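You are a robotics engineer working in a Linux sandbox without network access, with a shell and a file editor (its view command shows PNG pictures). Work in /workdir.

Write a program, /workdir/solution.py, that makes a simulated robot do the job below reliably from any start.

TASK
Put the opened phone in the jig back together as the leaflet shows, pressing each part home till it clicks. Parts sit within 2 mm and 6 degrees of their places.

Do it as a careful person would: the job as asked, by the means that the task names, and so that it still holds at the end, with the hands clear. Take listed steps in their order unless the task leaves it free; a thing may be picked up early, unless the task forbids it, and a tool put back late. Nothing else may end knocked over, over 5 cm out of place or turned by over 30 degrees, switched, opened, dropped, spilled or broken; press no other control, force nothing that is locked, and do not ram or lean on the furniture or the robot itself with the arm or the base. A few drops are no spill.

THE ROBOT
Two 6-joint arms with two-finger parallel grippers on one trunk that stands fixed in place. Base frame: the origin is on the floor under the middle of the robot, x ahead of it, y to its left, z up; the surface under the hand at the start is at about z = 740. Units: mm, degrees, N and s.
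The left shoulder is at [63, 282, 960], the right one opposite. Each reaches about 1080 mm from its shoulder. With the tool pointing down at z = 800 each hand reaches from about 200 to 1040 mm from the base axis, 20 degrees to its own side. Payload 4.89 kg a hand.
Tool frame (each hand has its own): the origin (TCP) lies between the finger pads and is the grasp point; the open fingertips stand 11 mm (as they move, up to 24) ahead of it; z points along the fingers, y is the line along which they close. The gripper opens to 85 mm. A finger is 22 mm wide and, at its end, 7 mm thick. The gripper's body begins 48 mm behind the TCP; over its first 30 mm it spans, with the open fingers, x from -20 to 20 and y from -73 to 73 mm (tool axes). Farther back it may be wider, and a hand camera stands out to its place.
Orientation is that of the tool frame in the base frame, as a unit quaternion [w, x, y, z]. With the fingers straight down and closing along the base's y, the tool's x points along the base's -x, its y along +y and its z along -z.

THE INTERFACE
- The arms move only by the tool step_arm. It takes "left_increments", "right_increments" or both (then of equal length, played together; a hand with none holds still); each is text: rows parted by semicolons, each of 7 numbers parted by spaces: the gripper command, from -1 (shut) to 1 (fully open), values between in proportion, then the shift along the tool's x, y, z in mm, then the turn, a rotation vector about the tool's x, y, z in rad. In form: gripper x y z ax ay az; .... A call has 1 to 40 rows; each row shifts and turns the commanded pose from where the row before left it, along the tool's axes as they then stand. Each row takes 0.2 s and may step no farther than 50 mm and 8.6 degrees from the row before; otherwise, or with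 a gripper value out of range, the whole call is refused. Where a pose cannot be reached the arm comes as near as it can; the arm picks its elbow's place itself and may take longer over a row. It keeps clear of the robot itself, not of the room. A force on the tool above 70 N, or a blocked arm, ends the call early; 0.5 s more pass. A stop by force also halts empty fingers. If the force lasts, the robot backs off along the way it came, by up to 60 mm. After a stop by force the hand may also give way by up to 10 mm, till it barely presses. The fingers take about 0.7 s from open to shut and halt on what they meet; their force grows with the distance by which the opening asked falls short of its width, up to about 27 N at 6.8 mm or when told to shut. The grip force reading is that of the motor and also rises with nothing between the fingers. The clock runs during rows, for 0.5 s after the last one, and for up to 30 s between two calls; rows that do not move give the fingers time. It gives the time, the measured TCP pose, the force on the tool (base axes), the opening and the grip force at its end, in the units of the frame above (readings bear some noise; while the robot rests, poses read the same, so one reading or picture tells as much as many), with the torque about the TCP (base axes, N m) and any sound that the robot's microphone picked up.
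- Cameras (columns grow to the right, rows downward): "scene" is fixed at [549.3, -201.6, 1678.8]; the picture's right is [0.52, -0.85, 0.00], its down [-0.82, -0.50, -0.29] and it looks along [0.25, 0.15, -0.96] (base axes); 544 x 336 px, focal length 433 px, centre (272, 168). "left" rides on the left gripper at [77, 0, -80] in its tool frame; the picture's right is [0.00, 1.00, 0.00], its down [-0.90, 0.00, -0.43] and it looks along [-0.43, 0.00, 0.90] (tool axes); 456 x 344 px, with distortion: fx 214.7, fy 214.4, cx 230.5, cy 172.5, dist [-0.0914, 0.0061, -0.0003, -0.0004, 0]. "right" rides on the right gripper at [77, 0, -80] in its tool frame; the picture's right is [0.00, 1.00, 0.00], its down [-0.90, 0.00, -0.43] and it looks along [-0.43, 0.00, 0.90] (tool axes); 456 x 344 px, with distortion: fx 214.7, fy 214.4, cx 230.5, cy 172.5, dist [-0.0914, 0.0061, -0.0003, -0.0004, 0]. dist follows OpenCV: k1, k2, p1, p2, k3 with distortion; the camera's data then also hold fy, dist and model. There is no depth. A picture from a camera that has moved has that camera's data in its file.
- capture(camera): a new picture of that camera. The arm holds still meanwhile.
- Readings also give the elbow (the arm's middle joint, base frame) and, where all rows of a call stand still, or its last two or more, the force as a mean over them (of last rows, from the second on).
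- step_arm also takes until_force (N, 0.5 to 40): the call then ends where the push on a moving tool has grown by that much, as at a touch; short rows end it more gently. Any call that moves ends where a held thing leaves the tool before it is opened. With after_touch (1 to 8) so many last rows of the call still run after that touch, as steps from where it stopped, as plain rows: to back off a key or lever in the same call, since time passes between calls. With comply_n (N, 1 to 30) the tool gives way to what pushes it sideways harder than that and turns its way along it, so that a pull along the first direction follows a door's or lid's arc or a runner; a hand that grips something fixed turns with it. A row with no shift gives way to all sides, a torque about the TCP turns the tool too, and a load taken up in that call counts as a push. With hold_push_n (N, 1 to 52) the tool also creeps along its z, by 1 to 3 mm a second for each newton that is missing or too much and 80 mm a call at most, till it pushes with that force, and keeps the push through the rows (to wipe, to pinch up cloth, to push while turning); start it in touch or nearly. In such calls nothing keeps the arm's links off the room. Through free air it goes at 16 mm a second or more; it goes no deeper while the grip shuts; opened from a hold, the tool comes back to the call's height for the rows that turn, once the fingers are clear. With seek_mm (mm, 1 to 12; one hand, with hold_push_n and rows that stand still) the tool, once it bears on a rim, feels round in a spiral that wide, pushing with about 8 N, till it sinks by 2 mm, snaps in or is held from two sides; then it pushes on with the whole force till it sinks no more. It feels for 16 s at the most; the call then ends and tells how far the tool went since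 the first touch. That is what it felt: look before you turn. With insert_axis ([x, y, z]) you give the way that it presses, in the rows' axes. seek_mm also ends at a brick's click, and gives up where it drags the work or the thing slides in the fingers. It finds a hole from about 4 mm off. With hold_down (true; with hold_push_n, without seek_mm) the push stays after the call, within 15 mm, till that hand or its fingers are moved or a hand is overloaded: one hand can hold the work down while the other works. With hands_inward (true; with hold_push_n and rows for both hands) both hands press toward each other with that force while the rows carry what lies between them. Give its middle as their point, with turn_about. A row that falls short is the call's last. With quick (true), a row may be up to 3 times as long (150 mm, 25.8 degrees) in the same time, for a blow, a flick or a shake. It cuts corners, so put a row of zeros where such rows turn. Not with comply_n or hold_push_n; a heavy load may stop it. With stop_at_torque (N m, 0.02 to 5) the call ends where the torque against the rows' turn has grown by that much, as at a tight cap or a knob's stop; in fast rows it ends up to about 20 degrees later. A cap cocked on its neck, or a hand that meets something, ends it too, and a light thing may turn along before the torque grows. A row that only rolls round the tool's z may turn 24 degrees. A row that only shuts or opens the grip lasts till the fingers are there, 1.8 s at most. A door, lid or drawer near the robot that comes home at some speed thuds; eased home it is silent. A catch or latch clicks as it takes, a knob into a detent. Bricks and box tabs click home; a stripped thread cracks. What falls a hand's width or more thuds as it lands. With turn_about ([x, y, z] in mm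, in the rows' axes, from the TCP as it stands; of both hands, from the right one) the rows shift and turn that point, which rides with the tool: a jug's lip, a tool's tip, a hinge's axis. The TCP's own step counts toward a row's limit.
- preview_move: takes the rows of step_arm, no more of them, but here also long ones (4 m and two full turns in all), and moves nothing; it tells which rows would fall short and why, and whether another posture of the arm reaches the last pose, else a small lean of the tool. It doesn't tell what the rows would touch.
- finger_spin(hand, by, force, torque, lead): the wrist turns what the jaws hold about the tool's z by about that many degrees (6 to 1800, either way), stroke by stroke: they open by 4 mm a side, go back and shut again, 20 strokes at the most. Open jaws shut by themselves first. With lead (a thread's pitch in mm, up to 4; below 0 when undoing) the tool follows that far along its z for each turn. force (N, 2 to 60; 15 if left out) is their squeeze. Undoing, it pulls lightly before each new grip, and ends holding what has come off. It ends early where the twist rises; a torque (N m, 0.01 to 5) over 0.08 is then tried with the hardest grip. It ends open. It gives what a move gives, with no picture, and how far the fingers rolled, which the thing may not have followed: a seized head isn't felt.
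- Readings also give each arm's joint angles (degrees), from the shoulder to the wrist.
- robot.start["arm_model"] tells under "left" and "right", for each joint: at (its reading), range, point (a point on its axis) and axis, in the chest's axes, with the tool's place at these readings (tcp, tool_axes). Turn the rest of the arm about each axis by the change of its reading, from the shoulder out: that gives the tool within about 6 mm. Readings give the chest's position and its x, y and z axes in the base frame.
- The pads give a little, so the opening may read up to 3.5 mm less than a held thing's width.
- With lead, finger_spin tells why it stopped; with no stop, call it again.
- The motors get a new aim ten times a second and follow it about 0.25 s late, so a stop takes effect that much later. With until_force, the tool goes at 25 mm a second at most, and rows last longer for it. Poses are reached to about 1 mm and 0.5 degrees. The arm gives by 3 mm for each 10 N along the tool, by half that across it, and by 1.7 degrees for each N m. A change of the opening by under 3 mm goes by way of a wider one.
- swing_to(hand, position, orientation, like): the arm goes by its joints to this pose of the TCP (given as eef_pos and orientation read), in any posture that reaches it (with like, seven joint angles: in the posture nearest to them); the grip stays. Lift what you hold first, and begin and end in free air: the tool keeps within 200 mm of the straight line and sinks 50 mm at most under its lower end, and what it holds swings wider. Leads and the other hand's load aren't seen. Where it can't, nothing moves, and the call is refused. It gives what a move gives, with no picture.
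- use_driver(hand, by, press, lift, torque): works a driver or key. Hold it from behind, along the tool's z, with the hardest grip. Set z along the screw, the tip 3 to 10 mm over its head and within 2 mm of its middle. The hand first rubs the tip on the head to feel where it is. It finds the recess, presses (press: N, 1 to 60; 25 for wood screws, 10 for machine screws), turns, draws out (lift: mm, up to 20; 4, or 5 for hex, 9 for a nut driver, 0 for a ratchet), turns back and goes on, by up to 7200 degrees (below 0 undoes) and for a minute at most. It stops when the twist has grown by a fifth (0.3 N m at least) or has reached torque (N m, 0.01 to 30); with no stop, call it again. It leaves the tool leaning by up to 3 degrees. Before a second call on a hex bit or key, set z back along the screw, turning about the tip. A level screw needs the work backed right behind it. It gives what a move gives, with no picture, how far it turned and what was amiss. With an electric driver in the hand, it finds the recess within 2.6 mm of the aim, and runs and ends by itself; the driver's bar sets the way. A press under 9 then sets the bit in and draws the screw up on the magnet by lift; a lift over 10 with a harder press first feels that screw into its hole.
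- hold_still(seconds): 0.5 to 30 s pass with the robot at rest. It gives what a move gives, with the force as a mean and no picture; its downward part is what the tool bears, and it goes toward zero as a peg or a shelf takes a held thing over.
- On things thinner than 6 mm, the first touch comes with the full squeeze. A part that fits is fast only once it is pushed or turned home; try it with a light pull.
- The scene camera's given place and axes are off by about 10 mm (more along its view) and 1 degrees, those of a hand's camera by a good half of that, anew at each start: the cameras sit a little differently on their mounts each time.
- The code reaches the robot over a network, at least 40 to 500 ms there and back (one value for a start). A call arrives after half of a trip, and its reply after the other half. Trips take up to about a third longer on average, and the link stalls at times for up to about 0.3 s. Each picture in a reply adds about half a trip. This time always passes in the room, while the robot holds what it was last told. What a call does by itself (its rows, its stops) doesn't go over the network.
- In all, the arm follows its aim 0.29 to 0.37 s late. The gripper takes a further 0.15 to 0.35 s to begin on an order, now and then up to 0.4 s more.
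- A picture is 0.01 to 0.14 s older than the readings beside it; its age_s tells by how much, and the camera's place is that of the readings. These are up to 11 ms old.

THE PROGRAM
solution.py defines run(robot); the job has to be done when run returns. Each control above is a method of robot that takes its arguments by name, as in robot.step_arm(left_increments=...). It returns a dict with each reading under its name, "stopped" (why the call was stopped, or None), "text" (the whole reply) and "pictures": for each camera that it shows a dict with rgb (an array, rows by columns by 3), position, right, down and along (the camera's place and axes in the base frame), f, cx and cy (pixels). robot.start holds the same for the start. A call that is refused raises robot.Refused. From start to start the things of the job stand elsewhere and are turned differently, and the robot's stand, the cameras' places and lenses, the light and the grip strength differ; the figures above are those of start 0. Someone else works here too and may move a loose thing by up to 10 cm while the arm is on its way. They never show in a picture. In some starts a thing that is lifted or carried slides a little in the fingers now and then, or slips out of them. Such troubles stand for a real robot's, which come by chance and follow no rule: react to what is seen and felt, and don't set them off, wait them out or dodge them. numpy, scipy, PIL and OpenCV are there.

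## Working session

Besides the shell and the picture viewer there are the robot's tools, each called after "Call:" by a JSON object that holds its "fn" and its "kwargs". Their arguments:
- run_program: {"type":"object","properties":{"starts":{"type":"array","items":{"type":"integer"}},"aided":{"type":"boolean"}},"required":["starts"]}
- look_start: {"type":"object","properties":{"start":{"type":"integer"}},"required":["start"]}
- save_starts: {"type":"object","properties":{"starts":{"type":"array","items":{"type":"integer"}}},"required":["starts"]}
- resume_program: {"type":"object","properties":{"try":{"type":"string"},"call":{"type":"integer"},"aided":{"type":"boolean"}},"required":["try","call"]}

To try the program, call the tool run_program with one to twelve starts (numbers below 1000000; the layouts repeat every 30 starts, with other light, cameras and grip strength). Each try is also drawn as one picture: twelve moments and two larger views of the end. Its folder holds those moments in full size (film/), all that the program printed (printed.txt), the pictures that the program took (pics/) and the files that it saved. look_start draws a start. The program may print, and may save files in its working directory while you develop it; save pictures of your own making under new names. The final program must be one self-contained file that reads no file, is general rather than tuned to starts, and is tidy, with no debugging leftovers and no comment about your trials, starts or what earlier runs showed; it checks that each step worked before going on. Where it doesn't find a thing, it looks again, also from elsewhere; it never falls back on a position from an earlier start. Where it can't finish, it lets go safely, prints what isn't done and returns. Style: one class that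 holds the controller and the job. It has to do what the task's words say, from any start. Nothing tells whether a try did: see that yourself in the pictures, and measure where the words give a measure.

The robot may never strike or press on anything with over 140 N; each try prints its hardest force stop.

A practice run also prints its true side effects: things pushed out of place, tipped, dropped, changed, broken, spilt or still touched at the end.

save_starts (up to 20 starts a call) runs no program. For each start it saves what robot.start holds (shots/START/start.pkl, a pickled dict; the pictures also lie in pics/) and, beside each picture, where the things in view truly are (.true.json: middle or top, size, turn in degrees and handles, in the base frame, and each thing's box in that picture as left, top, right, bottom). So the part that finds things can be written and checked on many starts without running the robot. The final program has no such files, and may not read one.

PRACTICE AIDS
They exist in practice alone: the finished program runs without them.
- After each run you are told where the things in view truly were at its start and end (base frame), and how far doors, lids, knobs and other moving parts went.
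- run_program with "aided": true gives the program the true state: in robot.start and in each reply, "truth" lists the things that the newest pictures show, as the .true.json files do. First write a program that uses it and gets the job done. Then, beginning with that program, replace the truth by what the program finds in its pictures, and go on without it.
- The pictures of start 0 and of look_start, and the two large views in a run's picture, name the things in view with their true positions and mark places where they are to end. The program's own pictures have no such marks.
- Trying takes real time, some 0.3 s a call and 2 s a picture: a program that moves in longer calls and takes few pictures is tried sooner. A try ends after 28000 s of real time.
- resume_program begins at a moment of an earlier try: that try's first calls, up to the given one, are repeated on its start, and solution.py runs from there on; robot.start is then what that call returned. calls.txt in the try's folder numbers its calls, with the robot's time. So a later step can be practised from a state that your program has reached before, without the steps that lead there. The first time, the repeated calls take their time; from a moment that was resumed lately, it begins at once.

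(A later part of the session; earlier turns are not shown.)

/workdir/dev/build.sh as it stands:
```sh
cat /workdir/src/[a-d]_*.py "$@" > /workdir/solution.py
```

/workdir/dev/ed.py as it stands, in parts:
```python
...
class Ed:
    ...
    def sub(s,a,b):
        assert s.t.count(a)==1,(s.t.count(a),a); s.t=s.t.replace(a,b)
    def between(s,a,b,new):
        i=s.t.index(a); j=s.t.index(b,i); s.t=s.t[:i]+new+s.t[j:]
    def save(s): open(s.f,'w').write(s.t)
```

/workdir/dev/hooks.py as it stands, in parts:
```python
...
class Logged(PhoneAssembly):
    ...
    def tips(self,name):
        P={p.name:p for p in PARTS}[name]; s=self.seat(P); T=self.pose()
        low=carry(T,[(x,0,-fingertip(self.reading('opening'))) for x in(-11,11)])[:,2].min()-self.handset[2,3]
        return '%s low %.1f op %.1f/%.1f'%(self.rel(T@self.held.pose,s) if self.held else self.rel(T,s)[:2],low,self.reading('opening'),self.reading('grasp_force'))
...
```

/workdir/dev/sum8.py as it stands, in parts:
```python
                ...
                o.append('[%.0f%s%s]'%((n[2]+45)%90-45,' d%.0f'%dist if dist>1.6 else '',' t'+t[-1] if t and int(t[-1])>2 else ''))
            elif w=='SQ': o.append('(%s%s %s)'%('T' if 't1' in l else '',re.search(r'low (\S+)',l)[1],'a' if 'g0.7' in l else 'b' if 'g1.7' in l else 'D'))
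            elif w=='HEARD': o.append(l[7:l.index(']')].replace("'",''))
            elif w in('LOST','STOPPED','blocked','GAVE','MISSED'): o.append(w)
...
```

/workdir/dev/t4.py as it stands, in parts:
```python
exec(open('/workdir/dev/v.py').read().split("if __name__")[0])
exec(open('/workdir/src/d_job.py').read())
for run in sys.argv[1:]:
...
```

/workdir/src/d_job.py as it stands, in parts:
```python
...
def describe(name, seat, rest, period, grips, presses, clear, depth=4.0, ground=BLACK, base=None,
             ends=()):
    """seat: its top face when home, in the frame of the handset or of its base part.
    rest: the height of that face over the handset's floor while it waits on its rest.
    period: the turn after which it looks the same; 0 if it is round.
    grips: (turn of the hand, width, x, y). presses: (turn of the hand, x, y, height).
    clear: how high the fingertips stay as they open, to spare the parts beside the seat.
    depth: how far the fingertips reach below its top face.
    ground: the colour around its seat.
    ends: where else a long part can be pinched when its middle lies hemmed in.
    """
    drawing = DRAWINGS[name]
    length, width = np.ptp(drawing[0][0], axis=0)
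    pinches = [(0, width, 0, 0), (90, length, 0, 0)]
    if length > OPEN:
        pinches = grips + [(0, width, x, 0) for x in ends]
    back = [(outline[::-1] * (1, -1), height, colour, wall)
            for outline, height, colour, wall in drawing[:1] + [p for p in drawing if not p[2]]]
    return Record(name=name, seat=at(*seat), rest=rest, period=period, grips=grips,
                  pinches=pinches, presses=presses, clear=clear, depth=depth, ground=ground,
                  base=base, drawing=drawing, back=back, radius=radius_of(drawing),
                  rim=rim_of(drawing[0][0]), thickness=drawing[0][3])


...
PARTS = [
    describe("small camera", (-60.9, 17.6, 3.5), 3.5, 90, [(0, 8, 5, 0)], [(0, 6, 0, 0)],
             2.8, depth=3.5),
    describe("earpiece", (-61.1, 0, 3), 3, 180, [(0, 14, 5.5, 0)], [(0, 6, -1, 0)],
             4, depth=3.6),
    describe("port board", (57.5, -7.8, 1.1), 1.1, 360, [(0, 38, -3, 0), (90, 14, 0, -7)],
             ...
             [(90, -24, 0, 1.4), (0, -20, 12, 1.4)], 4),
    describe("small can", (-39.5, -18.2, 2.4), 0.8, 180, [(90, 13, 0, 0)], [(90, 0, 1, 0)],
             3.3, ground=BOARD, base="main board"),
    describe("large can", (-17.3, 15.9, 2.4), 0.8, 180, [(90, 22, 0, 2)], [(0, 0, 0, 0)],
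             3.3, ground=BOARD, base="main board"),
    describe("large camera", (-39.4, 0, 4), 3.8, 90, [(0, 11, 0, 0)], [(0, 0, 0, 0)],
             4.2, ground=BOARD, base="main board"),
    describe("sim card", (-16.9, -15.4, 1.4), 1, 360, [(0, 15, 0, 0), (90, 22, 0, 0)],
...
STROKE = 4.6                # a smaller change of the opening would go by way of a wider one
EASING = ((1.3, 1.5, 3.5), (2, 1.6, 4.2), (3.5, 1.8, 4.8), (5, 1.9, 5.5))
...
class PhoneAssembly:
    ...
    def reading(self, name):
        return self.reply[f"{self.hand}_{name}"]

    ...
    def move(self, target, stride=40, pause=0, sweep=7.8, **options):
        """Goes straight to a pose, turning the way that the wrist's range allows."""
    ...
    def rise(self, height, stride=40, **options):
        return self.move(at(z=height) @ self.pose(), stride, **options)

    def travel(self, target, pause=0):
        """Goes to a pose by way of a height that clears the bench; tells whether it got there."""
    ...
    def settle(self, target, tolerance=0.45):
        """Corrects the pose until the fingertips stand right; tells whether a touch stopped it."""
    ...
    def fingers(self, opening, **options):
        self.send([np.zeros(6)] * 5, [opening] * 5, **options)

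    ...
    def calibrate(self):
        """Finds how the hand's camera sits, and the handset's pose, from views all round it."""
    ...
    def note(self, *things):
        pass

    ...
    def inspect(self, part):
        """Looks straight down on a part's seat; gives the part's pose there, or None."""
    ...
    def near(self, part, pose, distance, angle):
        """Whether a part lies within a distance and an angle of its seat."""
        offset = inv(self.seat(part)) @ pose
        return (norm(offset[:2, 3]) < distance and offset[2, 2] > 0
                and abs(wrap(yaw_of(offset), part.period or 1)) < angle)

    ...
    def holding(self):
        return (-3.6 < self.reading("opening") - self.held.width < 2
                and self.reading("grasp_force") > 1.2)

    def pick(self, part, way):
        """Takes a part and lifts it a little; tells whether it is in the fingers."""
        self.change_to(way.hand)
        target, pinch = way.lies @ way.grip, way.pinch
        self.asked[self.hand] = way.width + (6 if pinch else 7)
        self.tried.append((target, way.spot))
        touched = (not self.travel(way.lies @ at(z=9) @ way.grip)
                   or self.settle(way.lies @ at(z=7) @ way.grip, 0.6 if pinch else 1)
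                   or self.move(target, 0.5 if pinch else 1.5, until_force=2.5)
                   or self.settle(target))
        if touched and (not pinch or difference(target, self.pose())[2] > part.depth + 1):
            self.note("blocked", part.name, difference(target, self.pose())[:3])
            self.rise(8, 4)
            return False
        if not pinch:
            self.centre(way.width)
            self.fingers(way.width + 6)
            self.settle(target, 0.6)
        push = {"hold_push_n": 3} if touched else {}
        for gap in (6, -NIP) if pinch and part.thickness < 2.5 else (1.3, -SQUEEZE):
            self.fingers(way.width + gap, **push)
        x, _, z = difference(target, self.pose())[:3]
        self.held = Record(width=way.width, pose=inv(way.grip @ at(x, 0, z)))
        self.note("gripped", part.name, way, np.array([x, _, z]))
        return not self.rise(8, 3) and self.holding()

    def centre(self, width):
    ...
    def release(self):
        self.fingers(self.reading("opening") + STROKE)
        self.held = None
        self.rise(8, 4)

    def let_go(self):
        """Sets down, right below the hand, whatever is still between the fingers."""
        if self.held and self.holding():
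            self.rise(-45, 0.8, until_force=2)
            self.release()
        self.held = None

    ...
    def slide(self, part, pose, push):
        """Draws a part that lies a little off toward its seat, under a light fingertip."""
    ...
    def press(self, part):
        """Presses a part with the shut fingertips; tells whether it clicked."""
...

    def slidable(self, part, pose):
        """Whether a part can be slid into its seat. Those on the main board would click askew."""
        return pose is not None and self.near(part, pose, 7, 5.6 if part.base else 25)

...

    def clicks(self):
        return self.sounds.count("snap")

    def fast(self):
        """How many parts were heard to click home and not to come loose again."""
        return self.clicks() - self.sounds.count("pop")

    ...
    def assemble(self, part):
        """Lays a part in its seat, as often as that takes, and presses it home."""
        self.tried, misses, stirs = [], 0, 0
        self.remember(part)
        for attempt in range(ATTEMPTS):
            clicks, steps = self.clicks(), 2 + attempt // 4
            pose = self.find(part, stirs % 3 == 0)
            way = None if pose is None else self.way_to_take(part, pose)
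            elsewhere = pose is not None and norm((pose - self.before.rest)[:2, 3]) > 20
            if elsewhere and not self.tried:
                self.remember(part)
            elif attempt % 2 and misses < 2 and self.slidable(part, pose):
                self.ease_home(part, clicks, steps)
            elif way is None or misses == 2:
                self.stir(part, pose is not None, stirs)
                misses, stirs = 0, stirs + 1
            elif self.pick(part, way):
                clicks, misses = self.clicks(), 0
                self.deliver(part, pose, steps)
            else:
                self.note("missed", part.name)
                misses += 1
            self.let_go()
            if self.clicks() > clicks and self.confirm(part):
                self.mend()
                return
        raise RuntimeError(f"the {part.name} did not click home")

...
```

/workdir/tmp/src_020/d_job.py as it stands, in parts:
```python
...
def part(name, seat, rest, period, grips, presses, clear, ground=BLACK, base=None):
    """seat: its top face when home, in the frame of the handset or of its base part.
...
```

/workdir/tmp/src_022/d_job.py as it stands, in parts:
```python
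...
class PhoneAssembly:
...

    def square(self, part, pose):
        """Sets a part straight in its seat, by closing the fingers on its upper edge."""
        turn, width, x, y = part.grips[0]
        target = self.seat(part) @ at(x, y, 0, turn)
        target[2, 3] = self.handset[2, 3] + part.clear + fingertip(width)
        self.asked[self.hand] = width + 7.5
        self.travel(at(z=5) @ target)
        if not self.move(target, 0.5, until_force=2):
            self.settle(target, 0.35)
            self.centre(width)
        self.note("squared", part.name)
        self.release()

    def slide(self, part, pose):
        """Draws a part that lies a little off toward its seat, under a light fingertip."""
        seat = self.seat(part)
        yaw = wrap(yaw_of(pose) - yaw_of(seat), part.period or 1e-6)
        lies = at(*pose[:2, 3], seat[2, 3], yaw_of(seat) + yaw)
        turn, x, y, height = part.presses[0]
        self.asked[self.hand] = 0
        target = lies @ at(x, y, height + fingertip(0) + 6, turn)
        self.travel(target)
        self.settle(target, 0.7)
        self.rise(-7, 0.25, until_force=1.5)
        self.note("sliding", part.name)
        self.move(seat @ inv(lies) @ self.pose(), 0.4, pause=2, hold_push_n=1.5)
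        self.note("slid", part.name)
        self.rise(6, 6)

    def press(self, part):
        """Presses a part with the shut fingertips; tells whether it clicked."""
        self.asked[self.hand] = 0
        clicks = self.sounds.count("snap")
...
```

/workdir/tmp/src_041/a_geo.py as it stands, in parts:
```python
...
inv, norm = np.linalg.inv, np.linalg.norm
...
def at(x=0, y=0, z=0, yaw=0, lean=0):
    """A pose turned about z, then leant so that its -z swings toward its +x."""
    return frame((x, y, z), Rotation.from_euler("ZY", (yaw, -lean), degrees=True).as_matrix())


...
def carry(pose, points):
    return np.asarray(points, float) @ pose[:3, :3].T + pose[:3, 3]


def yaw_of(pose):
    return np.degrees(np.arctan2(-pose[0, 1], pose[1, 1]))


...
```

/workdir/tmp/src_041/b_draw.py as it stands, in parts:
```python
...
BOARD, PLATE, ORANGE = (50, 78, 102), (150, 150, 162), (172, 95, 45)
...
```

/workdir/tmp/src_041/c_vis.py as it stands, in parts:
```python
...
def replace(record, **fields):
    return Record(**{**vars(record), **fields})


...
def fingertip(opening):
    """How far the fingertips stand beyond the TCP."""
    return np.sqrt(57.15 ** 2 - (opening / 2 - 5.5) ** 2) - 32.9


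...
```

```bash
cd /workdir && cp tmp/solution_042.py solution.py; python3 dev/sum8.py 045
```

```text
small camera
 1  G [-8] (T4.2 b) [0] (T4.0 D) [-2] (T4.0 a) [-2] (T4.2 D) [3] (T4.1 a) [3] | [3] snap [3]
 2  G [7] (T3.9 a) [7] (T3.8 D) [7] (T3.9 b) [4] (T3.6 D) [7] (T4.0 a) [7] | [7] snap [7]
 3  G [8] (T4.5 a) [6] (T4.4 D) [6] (T4.5 b) [6] (T4.5 D) [6] (T4.8 a) [6] | [6] snap [6]
 4  G [8] (T4.0 a) [9] (T4.4 D) [6] (T4.2 b) [3] (T4.2 D) [3] (T4.2 b) [0] | [0] snap [0]
 6  G [8] (T4.4 a) [6] (T4.3 D) [4] (T4.2 b) [2] (T4.2 D) [7] (T4.1 b) [-1] | [-1] snap [-1]
 7  G [-3] snap (T2.3 a) [-1] | [-1]
 8  G [-8] (T4.2 b) [-6] (T4.0 D) [-7] (T4.3 b) [0] (T4.2 D) [-3] (T4.3 b) [0] | [0] snap [0]
 9  G [7] (T4.0 b) [5] (T4.2 D) [7] (T4.2 b) [8] (T4.1 D) [8] (T4.0 a) [7] | [7] snap [7]
earpiece
 1  G [-4] (T4.7 b) [-4] (T3.9 D) [-4] (T3.1 a) [-4] (T3.8 D) [-4] (T3.9 a) [-4] | [-4] snap [-3]
 2  G [-6] (T3.5 a) [-5] (T3.9 D) [-5] (T3.6 a) [-5] (T3.8 D) [-5] (T2.8 b) [-3] | [-3] snap [-3]
 3  G [-6] (T4.3 b) [-6] (T4.5 D) [-6] (T4.1 a) [-5] (T4.2 D) [-5] (T4.0 a) [-5] | [-5] snap S [-3]
 4  G [-4] (T4.1 a) [-4] (T4.4 D) [-4] (T3.8 a) [-4] (T4.2 D) [-4] (T4.1 b) [-4] | [-4] snap S [-4]
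 6  G [4] (T3.9 a) [4] (T4.0 D) [4] (T4.0 a) [4] (T4.0 D) [4] (T4.1 a) [4] | [4] snap S [3]
 7  G [0] (T4.0 b) [0] (T4.8 D) [0] (T2.9 a) [-4] (T3.8 D) [-4] (1.7 b) [1] | [1] snap [1]
 8  G [5] (T4.0 b) [5] (T4.1 D) [5] (T4.1 a) [4] (T4.2 D) [4] (T4.1 a) [4] | [4] snap S [3]
 9  G [1] (T3.9 a) [1] (T4.2 D) [1] (T4.0 b) [1] (T4.0 D) [1] (T4.0 b) [1] | [1] snap [1]
small can
 1  G [7] snap (3.2 b) [4] | [4]
 2  G [8] (T2.9 a) [3] (T3.1 D) [-2] (2.1 b) [-2] (2.8 D) [15] snap (T2.5 b) [1] | [1]
 3  G [-13] snap (T3.3 a) [-10] | [-10]
 4  G [-10] (T3.0 a) [-6] (T4.1 D) [-11] (T3.2 b) [-1] (2.5 D) [-1] (T3.0 b) [2] | [2] snap [2]
 6  G [-15] (2.5 b) [-1] (T3.0 D) [-12] snap (T3.2 a) [-10] | [-10]
 7  G [9] (T3.1 b) [-0] (T4.1 D) [-3] (T2.7 b) [-0] (T4.3 D) [2] (2.7 b) [-1] | [-1] snap [-1]
 8  G [-11] snap (2.8 b) [-1] | [-1]
 9  G [10] (T3.5 b) snap [-0] | [-0]
large can
 1  G [15] (T2.3 b) [0] (T4.2 D) [4] (2.4 a) [0] (T4.0 D) [5] (T2.2 a) [-1] | [-1] snap [-1]
 2  G [-8] (1.9 b) [-3] (T4.1 D) snap [-2] | [-2]
 3  G [-10] (T2.8 a) [-1] (2.8 D) [-8] (T2.6 a) [0] (T3.6 D) [-7] (2.5 a) [-1] | [-1] snap [0]
 4  G LOST G [1] snap [1]
 6  G [-14] (2.1 b) [-0] (T4.0 D) [-3] (2.5 a) [-0] (T4.3 D) [-0] (2.5 a) [-0] | [-0] snap [-0]
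 7  G [8] (2.2 a) [1] (T4.3 D) snap [2] | [2]
 8  G [-9] (T2.9 a) [-6] (T4.5 D) [-6] (T2.5 b) [-0] (T4.4 D) snap [3] | [3]
 9  G [6] (2.5 a) [2] (T4.0 D) [2] (2.4 a) [-0] (T4.3 D) snap [2] | [2]
large camera
 1  G [-14] (3.5 b) [-1] (3.2 D) [-11 d3] (3.0 a) [-1] (3.6 D) [-11] (3.4 b) [0] | [0] snap [0]
 2  G [-11] (3.5 a) [-0] (3.8 D) [4] (3.9 a) [1] (3.2 D) [10 d2] (3.0 a) [-0] | [-0] snap [-0]
 3  G [-16] (3.7 b) [-1] (3.6 D) [-14] (T3.8 b) [-1] (3.3 D) [-11] (3.4 b) [0] | [0] snap [0]
 4  G [12] (T3.5 a) [-0] (3.4 D) [14] (3.4 a) [1] (3.3 D) [8] (3.4 b) [-0] | [-0] snap [-0]
 6  G [14] snap (4.4 a) [11] | [11]
 7  G [10] (T3.4 a) [-0] (3.4 D) [-15] (3.4 b) [-0] (3.3 D) [11] (T3.2 b) [-0] | [-0] snap [-0]
 8  G [11] (3.4 b) [-0] (3.5 D) [10 d2] (3.5 b) [-0] (3.2 D) [-8] (3.5 a) [-0] | [-0] snap [-0]
 9  G STOPPED LOST G GAVE
sim card
 1  G [-12] (T3.7 b) [-10] (T3.8 D) [-10] (T4.2 a) [-10] (T3.4 D) [-13] (T3.4 a) [-15] | [-15] G [0] snap [0]
 2  G [14] (T3.3 b) [13] (T3.6 D) [13] (2.1 a) [-0] (T3.5 D) [-0] (T3.4 b) [-0] | [-0] snap [-0]
 3  G [5] (T3.9 b) [4] (T4.4 D) [4] (T4.1 a) [4] (T4.3 D) [4] (T4.2 b) [4] | [4] snap S [3]
 4  G [-7] (T4.1 a) [-7] (T3.9 D) [-7] (T3.5 a) [-7] (T3.8 D) [-7] (T3.6 a) [-7] | [-7] G MISSED G MISSED GAVE
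 6  G [16] (T3.4 a) [13] (T4.6 D) [13] (T3.8 a) [13] (T4.2 D) [13] snap (T3.0 b) [6] | [6]
 7  G [12] (T3.6 a) [9] (T3.6 D) [8] (T3.7 b) [10] (T4.7 D) [10] (T3.7 b) [10] | [10] G [-0] snap [-0]
 8  G [-13] (T3.8 b) [-13] (T3.9 D) [-13] (T3.7 b) [-11] (T3.7 D) [-11] (T3.6 a) [-12] | [-12] G [-3] snap S [-3]
 9  G [12] (T4.0 a) [12] (T4.0 D) [12] (T3.6 b) [12] (T3.9 D) [12] (T3.6 b) [12] | [12] G [-0] snap [-0]
```

```bash
cd /workdir && python3 - <<'EOF'
import sys; sys.path.insert(0,'dev')
from ed import Ed
e=Ed('src/d_job.py')
e.sub('''             ends=()):''','''             ends=(), proud=False, dim=False):''')
e.sub('''hemmed in.
    """''','''hemmed in.
    proud: it stands high enough on its seat for the fingers to square it there.
    dim: its turn does not show against its seat, so it is squared there in any case.
    """''')
e.sub('''thickness=drawing[0][3])''','''thickness=drawing[0][3], proud=proud, dim=dim)''')
e.sub('''2.8, depth=3.5),''','''2.8, depth=3.5, dim=True),''')
e.sub('''[(90, 0, 1, 0)],
             3.3, ground=BOARD, base="main board"),''','''[(90, 0, 1, 0)],
             3.3, ground=BOARD, base="main board", proud=True),''')
e.sub('''[(0, 0, 0, 0)],
             3.3, ground=BOARD, base="main board"),''','''[(0, 0, 0, 0)],
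             3.3, ground=BOARD, base="main board", proud=True),''')
e.sub('''4.2, ground=BOARD, base="main board"),''','''4.2, ground=BOARD, base="main board", proud=True),''')
e.sub('''        target, pinch = way.lies @ way.grip, way.pinch
''','''        target, pinch, fast = way.lies @ way.grip, way.pinch, self.fast()
''')
e.sub('''"""Takes a part and lifts it a little; tells whether it is in the fingers."""''','''"""Takes a part and lifts it a little, unless it clicks; tells whether it came along."""''')
e.sub('''        return not self.rise(8, 3) and self.holding()
''','''        return (self.fast() <= fast and not self.rise(8, 3)
                and self.fast() <= fast and self.holding())
''')
e.between('''    def slidable(self''','''    def clicks(self''','''    def square(self, part, pose):
        """Turns a part straight where it lies on its seat, by closing the fingers lightly on it."""
        turn, width, x, y = part.grips[0]
        seat = self.seat(part)
        target = (at(*pose[:2, 3], seat[2, 3], yaw_of(seat))
                  @ at(x, y, fingertip(width) - 1.5, turn))
        self.asked[self.hand] = np.ptp(carry(inv(target) @ pose, part.rim)[:, 1]) + 5
        if self.travel(at(z=6) @ target) and not self.settle(at(z=5) @ target, 0.6):
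            if self.move(target, 0.5, until_force=2):
                target[2, 3] = self.pose()[2, 3] + 0.2
            self.settle(target)
            self.centre(width)
            self.note("squared", part.name)
            self.release()

    def easable(self, part, pose):
        """Whether a part can be set right where it lies. The main board's seats do not guide."""
        turnable = part.proud or not part.base
        return pose is not None and self.near(part, pose, 7, 25 if turnable else 5.6)

    def ease_home(self, part, clicks, steps):
        """Checks how a part lies in its seat, sets it right and presses it until it clicks."""
        for step, (push, distance, angle) in enumerate(EASING[:steps]):
            pose = self.inspect(part) if self.clicks() == clicks else None
            if not self.easable(part, pose):
                return
            if part.proud and not self.near(part, pose, 7, angle) or part.dim and step == 0:
                self.square(part, pose)
            elif not (self.near(part, pose, distance, angle) and self.press(part)):
                self.slide(part, pose, push)

''')
e.sub('misses < 2 and self.slidable(part, pose)','misses < 2 and self.easable(part, pose)')
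e.save()
EOF
cat > dev/x14.py <<'EOF'

class X(Logged):
    gap=1.7
    def centre(self,w): self.fingers(w-self.gap+STROKE+2); self.fingers(w-self.gap)
    def run(self):
        self.hand='right'; self.handset=at(742.4,-49.8,753,-45)
        for p in PARTS[:5]: self.seated[p.name]=p.seat
        self.sounds=['snap']*5
        self.calibrate(); part=PARTS[5]
        for self.gap in (1.7,1.7,3,3,5):
            pose=self.inspect(part)
            if self.near(part,pose,2,3): break
            self.square(part,pose)
        self.inspect(part); self.press(part); self.inspect(part)
def run(robot):
    X(robot).run(); print('\n'*3000)
EOF
sh dev/build.sh dev/hooks.py dev/x14.py; awk '/== large camera/,/== sim/' runs/045_start9/printed.txt | cut -c1-150
```

```text
== large camera t 798.6 v 81
  measured m0.69 q0.94 tilt 2 g0 [-211.35  141.27    3.82   72.96] true [  0.63  -0.21 -90.82] tilt 0 z [0. 4.]
  gripped right 11 yaw 28 lean 0 [ 0.11 -0.03  0.23] op 10.8 11.5 true [  0.63  -0.02 -89.66] tilt 1 z [0. 5.]
   STOPPED stopped in row 6 (right hand): the held thing left the tool; the commanded pose is now the measured one
  LOST at [-85.39  37.52  36.58  42.39] 5.8 0.1
      true -
  examined m0.57 L0.19 tilt 22 [-82.4   40.24  -2.95  -4.93] true [-3.72 22.32  7.98] tilt 90 z [-13.  -2.]
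  changed 5.08 [-81.  61. -10.]
  changed 2.66 [-75.   47.5   4. ]
  changed 2.26 [-94.5  58.    4. ]
  examined m0.47 L0.21 tilt 14 [-80.99  60.05  -1.04  55.66] true [ -0.22   5.49 -49.51] tilt 90 z [-13.  -2.]
  examined m0.91 L-1.00 tilt 13 [-80.66  60.25  -1.07  59.09] true [  0.51   5.38 -51.84] tilt 90 z [-13.  -2.]
  examined m0.65 L-0.19 tilt 4 [-81.71  39.99  -3.5    0.89] true [-1.93 22.35  6.33] tilt 90 z [-13.  -2.]
  examined m0.43 L0.28 tilt 11 [-86.83  63.98  -1.77 -33.31] true [ 4.25 -0.16 39.88] tilt 90 z [-13.  -2.]
  examined m0.60 L-0.20 tilt 5 [-82.09  40.08  -3.17   1.17] true [-1.49 21.71  5.85] tilt 90 z [-13.  -2.]
  survey 8 5 t 996.2
  examined m1.02 L0.69 tilt 3 [-37.07 116.91   5.66 -15.09] true [-31.65 -64.28  22.2 ] tilt 90 z [-13.  -2.]
  examined m0.96 L0.27 tilt 21 [161.15  54.35   0.83  60.19] true -
  examined m0.60 L0.07 tilt 6 [217.5   64.21  -0.16  14.02] true -
  survey 1 9 t 1089.4
  examined m0.66 L0.03 tilt 1 [342.06  -5.09   7.41 179.65] true -
  examined m0.69 L0.04 tilt 3 [ 340.39  -48.4    10.6  -179.75] true -
  examined m0.46 L0.26 tilt 11 [-86.8   64.04  -1.34  54.39] true [ -0.17  -4.33 -47.59] tilt 90 z [-13.  -2.]
  stirring 0 [-81.13  61.5   21.48 165.3 ] f [0.4, -0.5, 0.4] 
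  stirred drag [-97.83  64.85  14.98 165.4 ] f [0.2, -1.6, 2.2] 
  examined m0.40 L0.13 tilt 16 [-101.31   58.81  -10.49  144.79] true [ 0.05 -0.52  0.31] tilt 180 z [-13.  -9.]
  changed 4.16 [-97.5  56.5 -10. ]
  changed 2.05 [-111.    59.5    4. ]
  changed 1.67 [-90.   41.5   4. ]
  examined m0.80 L0.14 tilt 2 [-101.67   58.96   -9.95   53.4 ] true [ 0.52 -0.15 90.74] tilt 180 z [-13.  -9.]
  examined m1.44 L-1.00 tilt 7 [-101.41   59.01   -9.98  -35.22] true [  0.1    0.43 179.7 ] tilt 180 z [-13.  -9.]
  gripped right 11.0 yaw 99 lean 32 [-0.14  0.68  0.55] op 10.8 10.3 true [ -0.28   0.05 179.71] tilt 180 z [-13.  -9.]
  turned large camera [   9.65 -133.79   11.18  -40.35] f [-0.1, -0.8, -0.1] [-8.9, 49.3, 0.0, 100.8, 114.7, 22.4, 52.6]
  GAVE UP the large camera did not click home
== sim card t 1295.6 v 164
```

Call:
{"fn": "resume_program", "kwargs": {"try": "042_start112", "call": 327, "aided": true}}

```text
start 112: the program ran to its end; ended at 703 s after 94 calls; force stops 0; side effects: none; picture: runs/046_start112/film.png
truly, at the start (base frame, mm): earpiece middle [608.0, 94.0, 755.0], turned -36.0 degrees; small camera middle [637.0, 140.0, 755.0], turned -36.0 degrees; green port board middle [885.0, -250.0, 755.0], turned -51.0 degrees; blue main board middle [498.0, 54.0, 754.0], turned 54.0 degrees; large shield can middle [536.0, -14.0, 753.0], turned -36.0 degrees; small shield can middle [570.0, 38.0, 753.0], turned -36.0 degrees; large camera middle [595.0, 180.0, 755.0], turned -36.0 degrees; sim card middle [950.0, -200.0, 753.0], turned -51.0 degrees; grey camera cover middle [551.0, 130.0, 752.0], turned -36.0 degrees; black loudspeaker middle [847.0, -204.0, 753.0], turned -51.0 degrees; orange-tipped battery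 middle [801.0, -279.0, 756.0], turned 129.0 degrees; teal back cover middle [819.0, 45.0, 758.0], turned -49.0 degrees; blue parts rest middle [554.0, 86.0, 746.0], turned -36.0 degrees; phone leaflet middle [927.0, 192.0, 873.0], turned -50.0 degrees; open handset middle [742.0, -50.0, 754.0], turned -45.0 degrees; blue parts rest middle [819.0, 45.0, 749.0], turned -49.0 degrees
truly, at the end (base frame, mm): earpiece middle [699.0, -6.0, 755.0], turned -45.0 degrees; small camera middle [712.0, 6.0, 755.0], turned 45.0 degrees; coin motor middle [797.0, -75.0, 755.0], turned -147.0 degrees; green port board middle [777.0, -96.0, 755.0], turned -45.0 degrees; blue main board middle [738.0, -46.0, 754.0], turned -45.0 degrees; large shield can middle [536.0, -14.0, 753.0], turned -36.0 degrees; small shield can middle [698.0, -30.0, 755.0], turned -63.0 degrees; large camera middle [595.0, 180.0, 755.0], turned -36.0 degrees; grey camera cover middle [551.0, 130.0, 752.0], turned -36.0 degrees; black loudspeaker middle [847.0, -204.0, 753.0], turned -51.0 degrees; orange-tipped battery middle [801.0, -279.0, 756.0], turned 129.0 degrees; teal back cover middle [819.0, 45.0, 758.0], turned -49.0 degrees; open handset middle [742.0, -49.0, 754.0], turned -45.0 degrees; blue parts rest middle [819.0, 45.0, 749.0], turned -49.0 degrees; blue parts rest middle [554.0, 86.0, 746.0], turned -36.0 degrees; phone leaflet middle [927.0, 192.0, 873.0], turned -50.0 degrees
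```

```bash
cd /workdir && cp tmp/solution_042.py solution.py; grep -v '^ *$' runs/046*/printed.txt | cut -c1-160
```

```text
   HEARD ['snap', 'snap', 'snap', 'snap', 'snap'] t 545.0
calibrated right [  3.35  -0.81 -11.01] [-0.22 -0.26 -0.32] sd 0.34 8 [-0.45  1.04  0.22  0.05] handset [-0.14 -0.01  0.18 -0.09] t 571.8
  inspected m0.63 q1.00 [ -0.01   0.12 -17.42] true [  0.4   -0.22 -17.91] tilt 0 z [1. 4.]
  squared [ 0.33 -0.15] low 3.3 op 10.9/0.0 f [-0.7, -0.2, 1.1]
  inspected m0.61 q1.00 [  0.41   0.26 -17.54] true [  0.4   -0.22 -17.91] tilt 0 z [1. 4.]
  squared [0.33 0.42] low 3.3 op 10.5/0.1 f [0.2, 0.0, 0.7]
  inspected m0.62 q1.00 [  0.17   0.4  -17.1 ] true [  0.4   -0.22 -17.91] tilt 0 z [1. 4.]
  squared [0.69 0.35] low 3.1 op 10.1/0.1 f [-0.3, 0.4, 4.0]
  inspected m0.61 q1.00 [  0.32   0.95 -17.73] true [  0.4   -0.22 -17.91] tilt 0 z [1. 4.]
  squared [-0.02  1.05] low 3.3 op 9.7/0.2 f [0.0, -0.5, 3.7]
  inspected m0.63 q1.00 [  0.11   0.78 -17.37] true [  0.4   -0.22 -17.91] tilt 0 z [1. 4.]
  squared [0.54 1.34] low 3.1 op 7.7/0.1 f [-0.4, 0.5, 0.8]
  inspected m0.63 q1.00 [  0.05   0.73 -17.51] true [ -0.31   0.49 -17.91] tilt 0 z [1. 4.]
  pressed [1.53 1.06] low 3.0 op 0.0/21.1 f [-1.1, -0.5, 7.7]
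  inspected m0.61 q1.00 [ -0.18   0.46 -17.65] true [ -0.31   0.49 -17.91] tilt 0 z [1. 4.]
```

```bash
cd /workdir && cat > dev/x16.py <<'EOF'

class X(Logged):
    TEST=('small camera','small can'); done=(); gap=1.7; label='N'
    def centre(self,w): self.fingers(w-self.gap+STROKE); self.fingers(w-self.gap)
    def note(self,what,*a):
        if what=='squared': print('  SQ',self.label,self.tips(a[0]),self.reading('ft_force'))
        else: super().note(what,*a)
    def variant(self,part,pose,label,yaw=0):
        self.label=label; self.gap={'D':1.2,'b':1.7,'c':2.7}[label[0]]; H=self.handset; p=part
        if 'x' in label: p=replace(part,grips=[(0,8,8.5,-0.2)],rim=part.rim*0.85)
        self.square(replace(p,seat=p.seat@at(yaw=yaw)),pose); self.gap=1.7; self.label='N'
    def put(self,part):
        if part.name in self.TEST and part.name not in self.done:
            self.done+=(part.name,); r=self.rng; c=self.clicks()
            big=lambda: r.choice([-1,1])*(r.uniform(7,14) if part.base else 9)
            self.held.pose=self.held.pose@at(*r.uniform(-1,1,2)*bool(part.base),0,big())
            if not super().put(part): return False
            for k in range(6):
                if k: self.variant(part,pose,'D' if part.base else 'bxD',big())
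                pose=self.inspect(part)
                if self.clicks()>c or pose is None: break
                self.variant(part,pose,r.choice(['b','c'] if part.base else ['b','c','bx','cx'])); pose=self.inspect(part)
                if self.clicks()>c or pose is None: break
            print('  END'); return True
        return super().put(part)
    def assemble(self,part):
        if part.name in self.TEST+('main board','earpiece'):
            try: super().assemble(part)
            except RuntimeError as e:
                print('  GAVE UP',e); self.let_go(); self.seated[part.name]=inv(self.handset)@self.seat(part)
                while self.fast()<len(self.seated): self.sounds.append('snap'); self.nsound+=1
ATTEMPTS=3
def run(robot):
    import traceback,sys
    try: j=X(robot); j.rng=np.random.default_rng(int(abs(robot.start['left_eef_pos'][0])*10)); j.run()
    except Exception: traceback.print_exc(file=sys.stdout)
    print('\n'*3000)
EOF
python3 - <<'EOF'
t=open('/workdir/dev/sum8.py').read()
a=t.index("            elif w=='SQ'"); b=t.index("            elif w=='HEARD'")
open('/workdir/dev/sum8.py','w').write(t[:a]+"            elif w=='SQ': o.append('%s%s'%(l.split()[1],re.search(r'low (\\S+)',l)[1]))\n"+t[b:])
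EOF
sh dev/build.sh dev/hooks.py dev/x16.py
```

```text
(no output)
```

Call:
{"fn": "run_program", "kwargs": {"starts": [10,11,12,13,14,15,16,18,19,20], "aided": true}}

```text
start 10: the program ran to its end; ended at 464 s after 306 calls; force stops 0; side effects: none; picture: runs/047_start10/film.png
truly, at the start (base frame, mm): earpiece middle [675.0, 93.0, 755.0], turned -34.0 degrees; green port board middle [867.0, -219.0, 755.0], turned -57.0 degrees; blue main board middle [566.0, 50.0, 754.0], turned 56.0 degrees; large shield can middle [605.0, -17.0, 753.0], turned -34.0 degrees; small shield can middle [638.0, 35.0, 753.0], turned -34.0 degrees; large camera middle [658.0, 179.0, 755.0], turned -34.0 degrees; sim card middle [937.0, -176.0, 753.0], turned -57.0 degrees; grey camera cover middle [616.0, 127.0, 752.0], turned -34.0 degrees; black loudspeaker middle [834.0, -168.0, 753.0], turned -57.0 degrees; orange-tipped battery middle [780.0, -238.0, 756.0], turned 123.0 degrees; teal back cover middle [834.0, 42.0, 758.0], turned -45.0 degrees; blue parts rest middle [620.0, 84.0, 746.0], turned -34.0 degrees; blue parts rest middle [852.0, -192.0, 746.0], turned -57.0 degrees; open handset middle [742.0, -50.0, 754.0], turned -45.0 degrees; charger board middle [967.0, -313.0, 757.0], turned -45.0 degrees; phone leaflet middle [940.0, 179.0, 873.0], turned -49.0 degrees
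truly, at the end (base frame, mm): earpiece middle [700.0, -6.0, 755.0], turned -45.0 degrees; green port board middle [867.0, -219.0, 755.0], turned -57.0 degrees; blue main board middle [739.0, -46.0, 754.0], turned -45.0 degrees; large shield can middle [605.0, -17.0, 753.0], turned -34.0 degrees; small shield can middle [698.0, -31.0, 755.0], turned -44.0 degrees; large camera middle [658.0, 179.0, 755.0], turned -34.0 degrees; sim card middle [937.0, -176.0, 753.0], turned -57.0 degrees; grey camera cover middle [616.0, 127.0, 752.0], turned -34.0 degrees; black loudspeaker middle [834.0, -168.0, 753.0], turned -57.0 degrees; orange-tipped battery middle [780.0, -238.0, 756.0], turned 123.0 degrees; teal back cover middle [834.0, 42.0, 758.0], turned -45.0 degrees

start 11: the program ran to its end; ended at 708 s after 432 calls; force stops 0; side effects: none; picture: runs/047_start11/film.png
truly, at the start (base frame, mm): earpiece middle [623.0, 22.0, 755.0], turned -38.0 degrees; green port board middle [902.0, -229.0, 755.0], turned -56.0 degrees; blue main board middle [512.0, -14.0, 754.0], turned 52.0 degrees; large shield can middle [547.0, -84.0, 753.0], turned -38.0 degrees; small shield can middle [583.0, -33.0, 753.0], turned -38.0 degrees; large camera middle [612.0, 108.0, 755.0], turned -38.0 degrees; sim card middle [972.0, -186.0, 753.0], turned -56.0 degrees; grey camera cover middle [567.0, 60.0, 752.0], turned -38.0 degrees; black loudspeaker middle [869.0, -180.0, 753.0], turned -56.0 degrees; orange-tipped battery middle [817.0, -250.0, 756.0], turned 124.0 degrees; teal back cover middle [789.0, 52.0, 758.0], turned -46.0 degrees; blue parts rest middle [569.0, 16.0, 746.0], turned -38.0 degrees; open handset middle [742.0, -49.0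, 754.0], turned -45.0 degrees; blue parts rest middle [887.0, -203.0, 746.0], turned -56.0 degrees; blue parts rest middle [789.0, 52.0, 749.0], turned -46.0 degrees; phone leaflet middle [911.0, 218.0, 873.0], turned -49.0 degrees
truly, at the end (base frame, mm): green port board middle [902.0, -229.0, 755.0], turned -56.0 degrees; blue main board middle [738.0, -45.0, 754.0], turned -45.0 degrees; large shield can middle [547.0, -84.0, 753.0], turned -38.0 degrees; small shield can middle [698.0, -30.0, 755.0], turned -45.0 degrees; large camera middle [612.0, 108.0, 755.0], turned -38.0 degrees; sim card middle [972.0, -186.0, 753.0], turned -56.0 degrees; grey camera cover middle [567.0, 60.0, 752.0], turned -38.0 degrees; black loudspeaker middle [869.0, -180.0, 753.0], turned -56.0 degrees; orange-tipped battery middle [817.0, -250.0, 756.0], turned 124.0 degrees; teal back cover middle [789.0, 52.0, 758.0], turned -46.0 degrees

start 12: the program ran to its end; ended at 677 s after 400 calls; force stops 0; side effects: none; picture: runs/047_start12/film.png
truly, at the start (base frame, mm): earpiece middle [608.0, 86.0, 755.0], turned -25.0 degrees; green port board middle [924.0, -213.0, 755.0], turned -50.0 degrees; blue main board middle [507.0, 27.0, 754.0], turned 65.0 degrees; large shield can middle [556.0, -33.0, 753.0], turned -25.0 degrees; small shield can middle [581.0, 24.0, 753.0], turned -25.0 degrees; large camera middle [578.0, 169.0, 755.0], turned -25.0 degrees; sim card middle [988.0, -161.0, 753.0], turned -50.0 degrees; grey camera cover middle [545.0, 112.0, 752.0], turned -25.0 degrees; black loudspeaker middle [886.0, -167.0, 753.0], turned -50.0 degrees; orange-tipped battery middle [842.0, -243.0, 756.0], turned 130.0 degrees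; teal back cover middle [804.0, 93.0, 758.0], turned -44.0 degrees; blue parts rest middle [804.0, 93.0, 749.0], turned -44.0 degrees; phone leaflet middle [980.0, 157.0, 873.0], turned -45.0 degrees; open handset middle [742.0, -49.0, 754.0], turned -45.0 degrees; blue parts rest middle [556.0, 69.0, 746.0], turned -25.0 degrees
truly, at the end (base frame, mm): earpiece middle [699.0, -7.0, 755.0], turned -44.0 degrees; green port board middle [924.0, -213.0, 755.0], turned -50.0 degrees; blue main board middle [739.0, -46.0, 754.0], turned -45.0 degrees; large shield can middle [556.0, -33.0, 753.0], turned -25.0 degrees; small shield can middle [698.0, -31.0, 755.0], turned -42.0 degrees; large camera middle [578.0, 169.0, 755.0], turned -25.0 degrees; sim card middle [988.0, -161.0, 753.0], turned -50.0 degrees; grey camera cover middle [545.0, 112.0, 752.0], turned -25.0 degrees; black loudspeaker middle [886.0, -167.0, 753.0], turned -50.0 degrees; orange-tipped battery middle [842.0, -243.0, 756.0], turned 130.0 degrees; teal back cover middle [804.0, 93.0, 758.0], turned -44.0 degrees

start 13: the program ran to its end; ended at 619 s after 397 calls; force stops 0; side effects: none; picture: runs/047_start13/film.png
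truly, at the start (base frame, mm): green port board middle [899.0, -208.0, 755.0], turned -29.0 degrees; blue main board middle [549.0, 88.0, 754.0], turned 39.0 degrees; large shield can middle [567.0, 13.0, 753.0], turned -51.0 degrees; small shield can middle [614.0, 54.0, 753.0], turned -51.0 degrees; large camera middle [675.0, 185.0, 755.0], turned -51.0 degrees; sim card middle [941.0, -138.0, 753.0], turned -29.0 degrees; grey camera cover middle [620.0, 148.0, 752.0], turned -51.0 degrees; black loudspeaker middle [847.0, -179.0, 753.0], turned -29.0 degrees; orange-tipped battery middle [832.0, -266.0, 756.0], turned 151.0 degrees; teal back cover middle [816.0, 31.0, 758.0], turned -41.0 degrees; blue parts rest middle [611.0, 105.0, 746.0], turned -51.0 degrees; open handset middle [742.0, -50.0, 754.0], turned -45.0 degrees
truly, at the end (base frame, mm): green port board middle [899.0, -208.0, 755.0], turned -29.0 degrees; blue main board middle [739.0, -45.0, 754.0], turned -45.0 degrees; large shield can middle [567.0, 13.0, 753.0], turned -51.0 degrees; small shield can middle [698.0, -30.0, 755.0], turned -44.0 degrees; large camera middle [675.0, 185.0, 755.0], turned -51.0 degrees; sim card middle [941.0, -138.0, 753.0], turned -29.0 degrees; grey camera cover middle [620.0, 148.0, 752.0], turned -51.0 degrees; black loudspeaker middle [847.0, -179.0, 753.0], turned -29.0 degrees; orange-tipped battery middle [832.0, -266.0, 756.0], turned 151.0 degrees; teal back cover middle [816.0, 31.0, 758.0], turned -41.0 degrees

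start 14: the program ran to its end; ended at 402 s after 268 calls; force stops 0; side effects: none; picture: runs/047_start14/film.png
truly, at the start (base frame, mm): earpiece middle [617.0, 60.0, 755.0], turned -33.0 degrees; small camera middle [643.0, 107.0, 755.0], turned -33.0 degrees; green port board middle [885.0, -213.0, 755.0], turned -52.0 degrees; blue main board middle [509.0, 15.0, 754.0], turned 57.0 degrees; large shield can middle [549.0, -51.0, 753.0], turned -33.0 degrees; small shield can middle [581.0, 2.0, 753.0], turned -33.0 degrees; large camera middle [599.0, 146.0, 755.0], turned -33.0 degrees; sim card middle [951.0, -164.0, 753.0], turned -52.0 degrees; grey camera cover middle [558.0, 93.0, 752.0], turned -33.0 degrees; black loudspeaker middle [849.0, -166.0, 753.0], turned -52.0 degrees; orange-tipped battery middle [802.0, -240.0, 756.0], turned 128.0 degrees; teal back cover middle [829.0, 20.0, 758.0], turned -38.0 degrees; blue parts rest middle [563.0, 50.0, 746.0], turned -33.0 degrees; blue parts rest middle [869.0, -188.0, 746.0], turned -52.0 degrees; open handset middle [742.0, -50.0, 754.0], turned -45.0 degrees; charger board middle [967.0, -313.0, 757.0], turned -45.0 degrees
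truly, at the end (base frame, mm): green port board middle [885.0, -213.0, 755.0], turned -52.0 degrees; blue main board middle [738.0, -46.0, 754.0], turned -46.0 degrees; large shield can middle [549.0, -51.0, 753.0], turned -33.0 degrees; small shield can middle [698.0, -30.0, 755.0], turned -55.0 degrees; large camera middle [599.0, 146.0, 755.0], turned -33.0 degrees; sim card middle [951.0, -164.0, 753.0], turned -52.0 degrees; grey camera cover middle [558.0, 93.0, 752.0], turned -33.0 degrees; black loudspeaker middle [849.0, -166.0, 753.0], turned -52.0 degrees; orange-tipped battery middle [802.0, -240.0, 756.0], turned 128.0 degrees; teal back cover middle [829.0, 20.0, 758.0], turned -38.0 degrees

start 15: the program ran to its end; ended at 635 s after 381 calls; force stops 0; side effects: none; picture: runs/047_start15/film.png
truly, at the start (base frame, mm): earpiece middle [617.0, 71.0, 755.0], turned -26.0 degrees; green port board middle [887.0, -239.0, 755.0], turned -41.0 degrees; blue main board middle [515.0, 14.0, 754.0], turned 64.0 degrees; large shield can middle [563.0, -47.0, 753.0], turned -26.0 degrees; small shield can middle [589.0, 9.0, 753.0], turned -26.0 degrees; large camera middle [588.0, 154.0, 755.0], turned -26.0 degrees; sim card middle [942.0, -179.0, 753.0], turned -41.0 degrees; grey camera cover middle [554.0, 98.0, 752.0], turned -26.0 degrees; black loudspeaker middle [841.0, -200.0, 753.0], turned -41.0 degrees; orange-tipped battery middle [810.0, -283.0, 756.0], turned 139.0 degrees; teal back cover middle [835.0, 0.0, 758.0], turned -46.0 degrees; open handset middle [742.0, -50.0, 754.0], turned -45.0 degrees; blue parts rest middle [564.0, 55.0, 746.0], turned -26.0 degrees; blue parts rest middle [865.0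, -218.0, 746.0], turned -41.0 degrees; phone leaflet middle [970.0, 176.0, 873.0], turned -43.0 degrees; blue parts rest middle [835.0, 0.0, 749.0], turned -46.0 degrees
truly, at the end (base frame, mm): earpiece middle [699.0, -7.0, 755.0], turned -45.0 degrees; green port board middle [887.0, -239.0, 755.0], turned -41.0 degrees; blue main board middle [738.0, -46.0, 754.0], turned -45.0 degrees; large shield can middle [563.0, -47.0, 753.0], turned -26.0 degrees; small shield can middle [697.0, -31.0, 755.0], turned -41.0 degrees; large camera middle [588.0, 154.0, 755.0], turned -26.0 degrees; sim card middle [942.0, -179.0, 753.0], turned -41.0 degrees; grey camera cover middle [554.0, 98.0, 752.0], turned -26.0 degrees; black loudspeaker middle [841.0, -200.0, 753.0], turned -41.0 degrees; orange-tipped battery middle [810.0, -283.0, 756.0], turned 139.0 degrees; teal back cover middle [835.0, 0.0, 758.0], turned -46.0 degrees

start 16: the program ran to its end; ended at 467 s after 310 calls; force stops 0; side effects: none; picture: runs/047_start16/film.png
truly, at the start (base frame, mm): earpiece middle [641.0, 122.0, 755.0], turned -16.0 degrees; small camera middle [652.0, 175.0, 755.0], turned -16.0 degrees; green port board middle [946.0, -139.0, 755.0], turned -41.0 degrees; blue main board middle [551.0, 47.0, 754.0], turned 74.0 degrees; large shield can middle [609.0, -5.0, 753.0], turned -16.0 degrees; small shield can middle [624.0, 56.0, 753.0], turned -16.0 degrees; large camera middle [598.0, 198.0, 755.0], turned -16.0 degrees; sim card middle [1001.0, -78.0, 753.0], turned -41.0 degrees; grey camera cover middle [575.0, 136.0, 752.0], turned -16.0 degrees; black loudspeaker middle [901.0, -99.0, 753.0], turned -41.0 degrees; orange-tipped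 battery middle [868.0, -181.0, 756.0], turned 139.0 degrees; teal back cover middle [865.0, 54.0, 758.0], turned -41.0 degrees; phone leaflet middle [911.0, 237.0, 873.0], turned -44.0 degrees; blue parts rest middle [592.0, 96.0, 746.0], turned -16.0 degrees; open handset middle [742.0, -50.0, 754.0], turned -45.0 degrees; blue parts rest middle [865.0, 54.0, 749.0], turned -41.0 degrees
truly, at the end (base frame, mm): earpiece middle [699.0, -7.0, 755.0], turned -45.0 degrees; small camera middle [712.0, 5.0, 755.0], turned 45.0 degrees; green port board middle [946.0, -139.0, 755.0], turned -41.0 degrees; blue main board middle [739.0, -46.0, 754.0], turned -45.0 degrees; large shield can middle [609.0, -5.0, 753.0], turned -16.0 degrees; small shield can middle [698.0, -31.0, 755.0], turned -45.0 degrees; large camera middle [598.0, 198.0, 755.0], turned -16.0 degrees; sim card middle [1001.0, -78.0, 753.0], turned -41.0 degrees; grey camera cover middle [575.0, 136.0, 752.0], turned -16.0 degrees; black loudspeaker middle [901.0, -99.0, 753.0], turned -41.0 degrees; orange-tipped battery middle [868.0, -181.0, 756.0], turned 139.0 degrees; teal back cover middle [865.0, 54.0, 758.0], turned -41.0 degrees

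start 18: the program ran to its end; ended at 491 s after 314 calls; force stops 0; side effects: none; picture: runs/047_start18/film.png
truly, at the start (base frame, mm): earpiece middle [663.0, 132.0, 755.0], turned -56.0 degrees; green port board middle [879.0, -219.0, 755.0], turned -31.0 degrees; blue main board middle [546.0, 133.0, 754.0], turned 34.0 degrees; large shield can middle [557.0, 56.0, 753.0], turned -56.0 degrees; small shield can middle [608.0, 92.0, 753.0], turned -56.0 degrees; large camera middle [680.0, 218.0, 755.0], turned -56.0 degrees; sim card middle [922.0, -150.0, 753.0], turned -31.0 degrees; grey camera cover middle [622.0, 186.0, 752.0], turned -56.0 degrees; black loudspeaker middle [827.0, -189.0, 753.0], turned -31.0 degrees; orange-tipped battery middle [811.0, -276.0, 756.0], turned 149.0 degrees; teal back cover middle [816.0, 30.0, 758.0], turned -42.0 degrees; blue parts rest middle [609.0, 144.0, 746.0], turned -56.0 degrees; open handset middle [742.0, -50.0, 754.0], turned -45.0 degrees; phone leaflet middle [921.0, 183.0, 873.0], turned -45.0 degrees; blue parts rest middle [854.0, -202.0, 746.0], turned -31.0 degrees; blue parts rest middle [816.0, 30.0, 749.0], turned -42.0 degrees
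truly, at the end (base frame, mm): earpiece middle [699.0, -6.0, 755.0], turned -45.0 degrees; green port board middle [879.0, -219.0, 755.0], turned -31.0 degrees; blue main board middle [738.0, -46.0, 754.0], turned -45.0 degrees; large shield can middle [557.0, 56.0, 753.0], turned -56.0 degrees; small shield can middle [698.0, -30.0, 755.0], turned -45.0 degrees; large camera middle [680.0, 218.0, 755.0], turned -56.0 degrees; sim card middle [922.0, -150.0, 753.0], turned -31.0 degrees; grey camera cover middle [622.0, 186.0, 752.0], turned -56.0 degrees; black loudspeaker middle [827.0, -189.0, 753.0], turned -31.0 degrees; orange-tipped battery middle [811.0, -276.0, 756.0], turned 149.0 degrees; teal back cover middle [816.0, 30.0, 758.0], turned -42.0 degrees

start 19: the program ran to its end; ended at 678 s after 397 calls; force stops 0; side effects: none; picture: runs/047_start19/film.png
truly, at the start (base frame, mm): earpiece middle [660.0, 75.0, 755.0], turned -37.0 degrees; small camera middle [689.0, 121.0, 755.0], turned -37.0 degrees; green port board middle [927.0, -178.0, 755.0], turned -29.0 degrees; blue main board middle [549.0, 38.0, 754.0], turned 53.0 degrees; large shield can middle [585.0, -31.0, 753.0], turned -37.0 degrees; small shield can middle [621.0, 20.0, 753.0], turned -37.0 degrees; large camera middle [648.0, 162.0, 755.0], turned -37.0 degrees; sim card middle [969.0, -107.0, 753.0], turned -29.0 degrees; grey camera cover middle [603.0, 113.0, 752.0], turned -37.0 degrees; black loudspeaker middle [875.0, -148.0, 753.0], turned -29.0 degrees; orange-tipped battery middle [860.0, -235.0, 756.0], turned 151.0 degrees; teal back cover middle [835.0, 34.0, 758.0], turned -47.0 degrees; blue parts rest middle [605.0, 69.0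, 746.0], turned -37.0 degrees; phone leaflet middle [947.0, 177.0, 873.0], turned -46.0 degrees; blue parts rest middle [835.0, 34.0, 749.0], turned -47.0 degrees; open handset middle [742.0, -50.0, 754.0], turned -45.0 degrees
truly, at the end (base frame, mm): earpiece middle [699.0, -7.0, 755.0], turned -45.0 degrees; green port board middle [927.0, -178.0, 755.0], turned -29.0 degrees; blue main board middle [738.0, -46.0, 754.0], turned -45.0 degrees; large shield can middle [585.0, -31.0, 753.0], turned -37.0 degrees; small shield can middle [698.0, -31.0, 755.0], turned -52.0 degrees; large camera middle [648.0, 162.0, 755.0], turned -37.0 degrees; sim card middle [969.0, -107.0, 753.0], turned -29.0 degrees; grey camera cover middle [603.0, 113.0, 752.0], turned -37.0 degrees; black loudspeaker middle [875.0, -148.0, 753.0], turned -29.0 degrees; orange-tipped battery middle [860.0, -235.0, 756.0], turned 151.0 degrees; teal back cover middle [835.0, 34.0, 758.0], turned -47.0 degrees

start 20: the program ran to its end; ended at 896 s after 467 calls; force stops 0; side effects: none; picture: runs/047_start20/film.png
truly, at the start (base frame, mm): green port board middle [931.0, -171.0, 755.0], turned -39.0 degrees; blue main board middle [523.0, 56.0, 754.0], turned 66.0 degrees; large shield can middle [574.0, -3.0, 753.0], turned -24.0 degrees; small shield can middle [597.0, 54.0, 753.0], turned -24.0 degrees; large camera middle [591.0, 199.0, 755.0], turned -24.0 degrees; sim card middle [984.0, -109.0, 753.0], turned -39.0 degrees; grey camera cover middle [559.0, 141.0, 752.0], turned -24.0 degrees; black loudspeaker middle [884.0, -133.0, 753.0], turned -39.0 degrees; orange-tipped battery middle [855.0, -216.0, 756.0], turned 141.0 degrees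; teal back cover middle [810.0, 39.0, 758.0], turned -42.0 degrees; blue parts rest middle [570.0, 99.0, 746.0], turned -24.0 degrees; open handset middle [742.0, -50.0, 754.0], turned -45.0 degrees; blue parts rest middle [810.0, 39.0, 749.0], turned -42.0 degrees
truly, at the end (base frame, mm): green port board middle [931.0, -171.0, 755.0], turned -39.0 degrees; blue main board middle [739.0, -45.0, 754.0], turned -45.0 degrees; large shield can middle [574.0, -3.0, 753.0], turned -24.0 degrees; small shield can middle [698.0, -30.0, 755.0], turned -48.0 degrees; large camera middle [591.0, 199.0, 755.0], turned -24.0 degrees; sim card middle [984.0, -109.0, 753.0], turned -39.0 degrees; grey camera cover middle [559.0, 141.0, 752.0], turned -24.0 degrees; black loudspeaker middle [884.0, -133.0, 753.0], turned -39.0 degrees; orange-tipped battery middle [855.0, -216.0, 756.0], turned 141.0 degrees; teal back cover middle [810.0, 39.0, 758.0], turned -42.0 degrees
```

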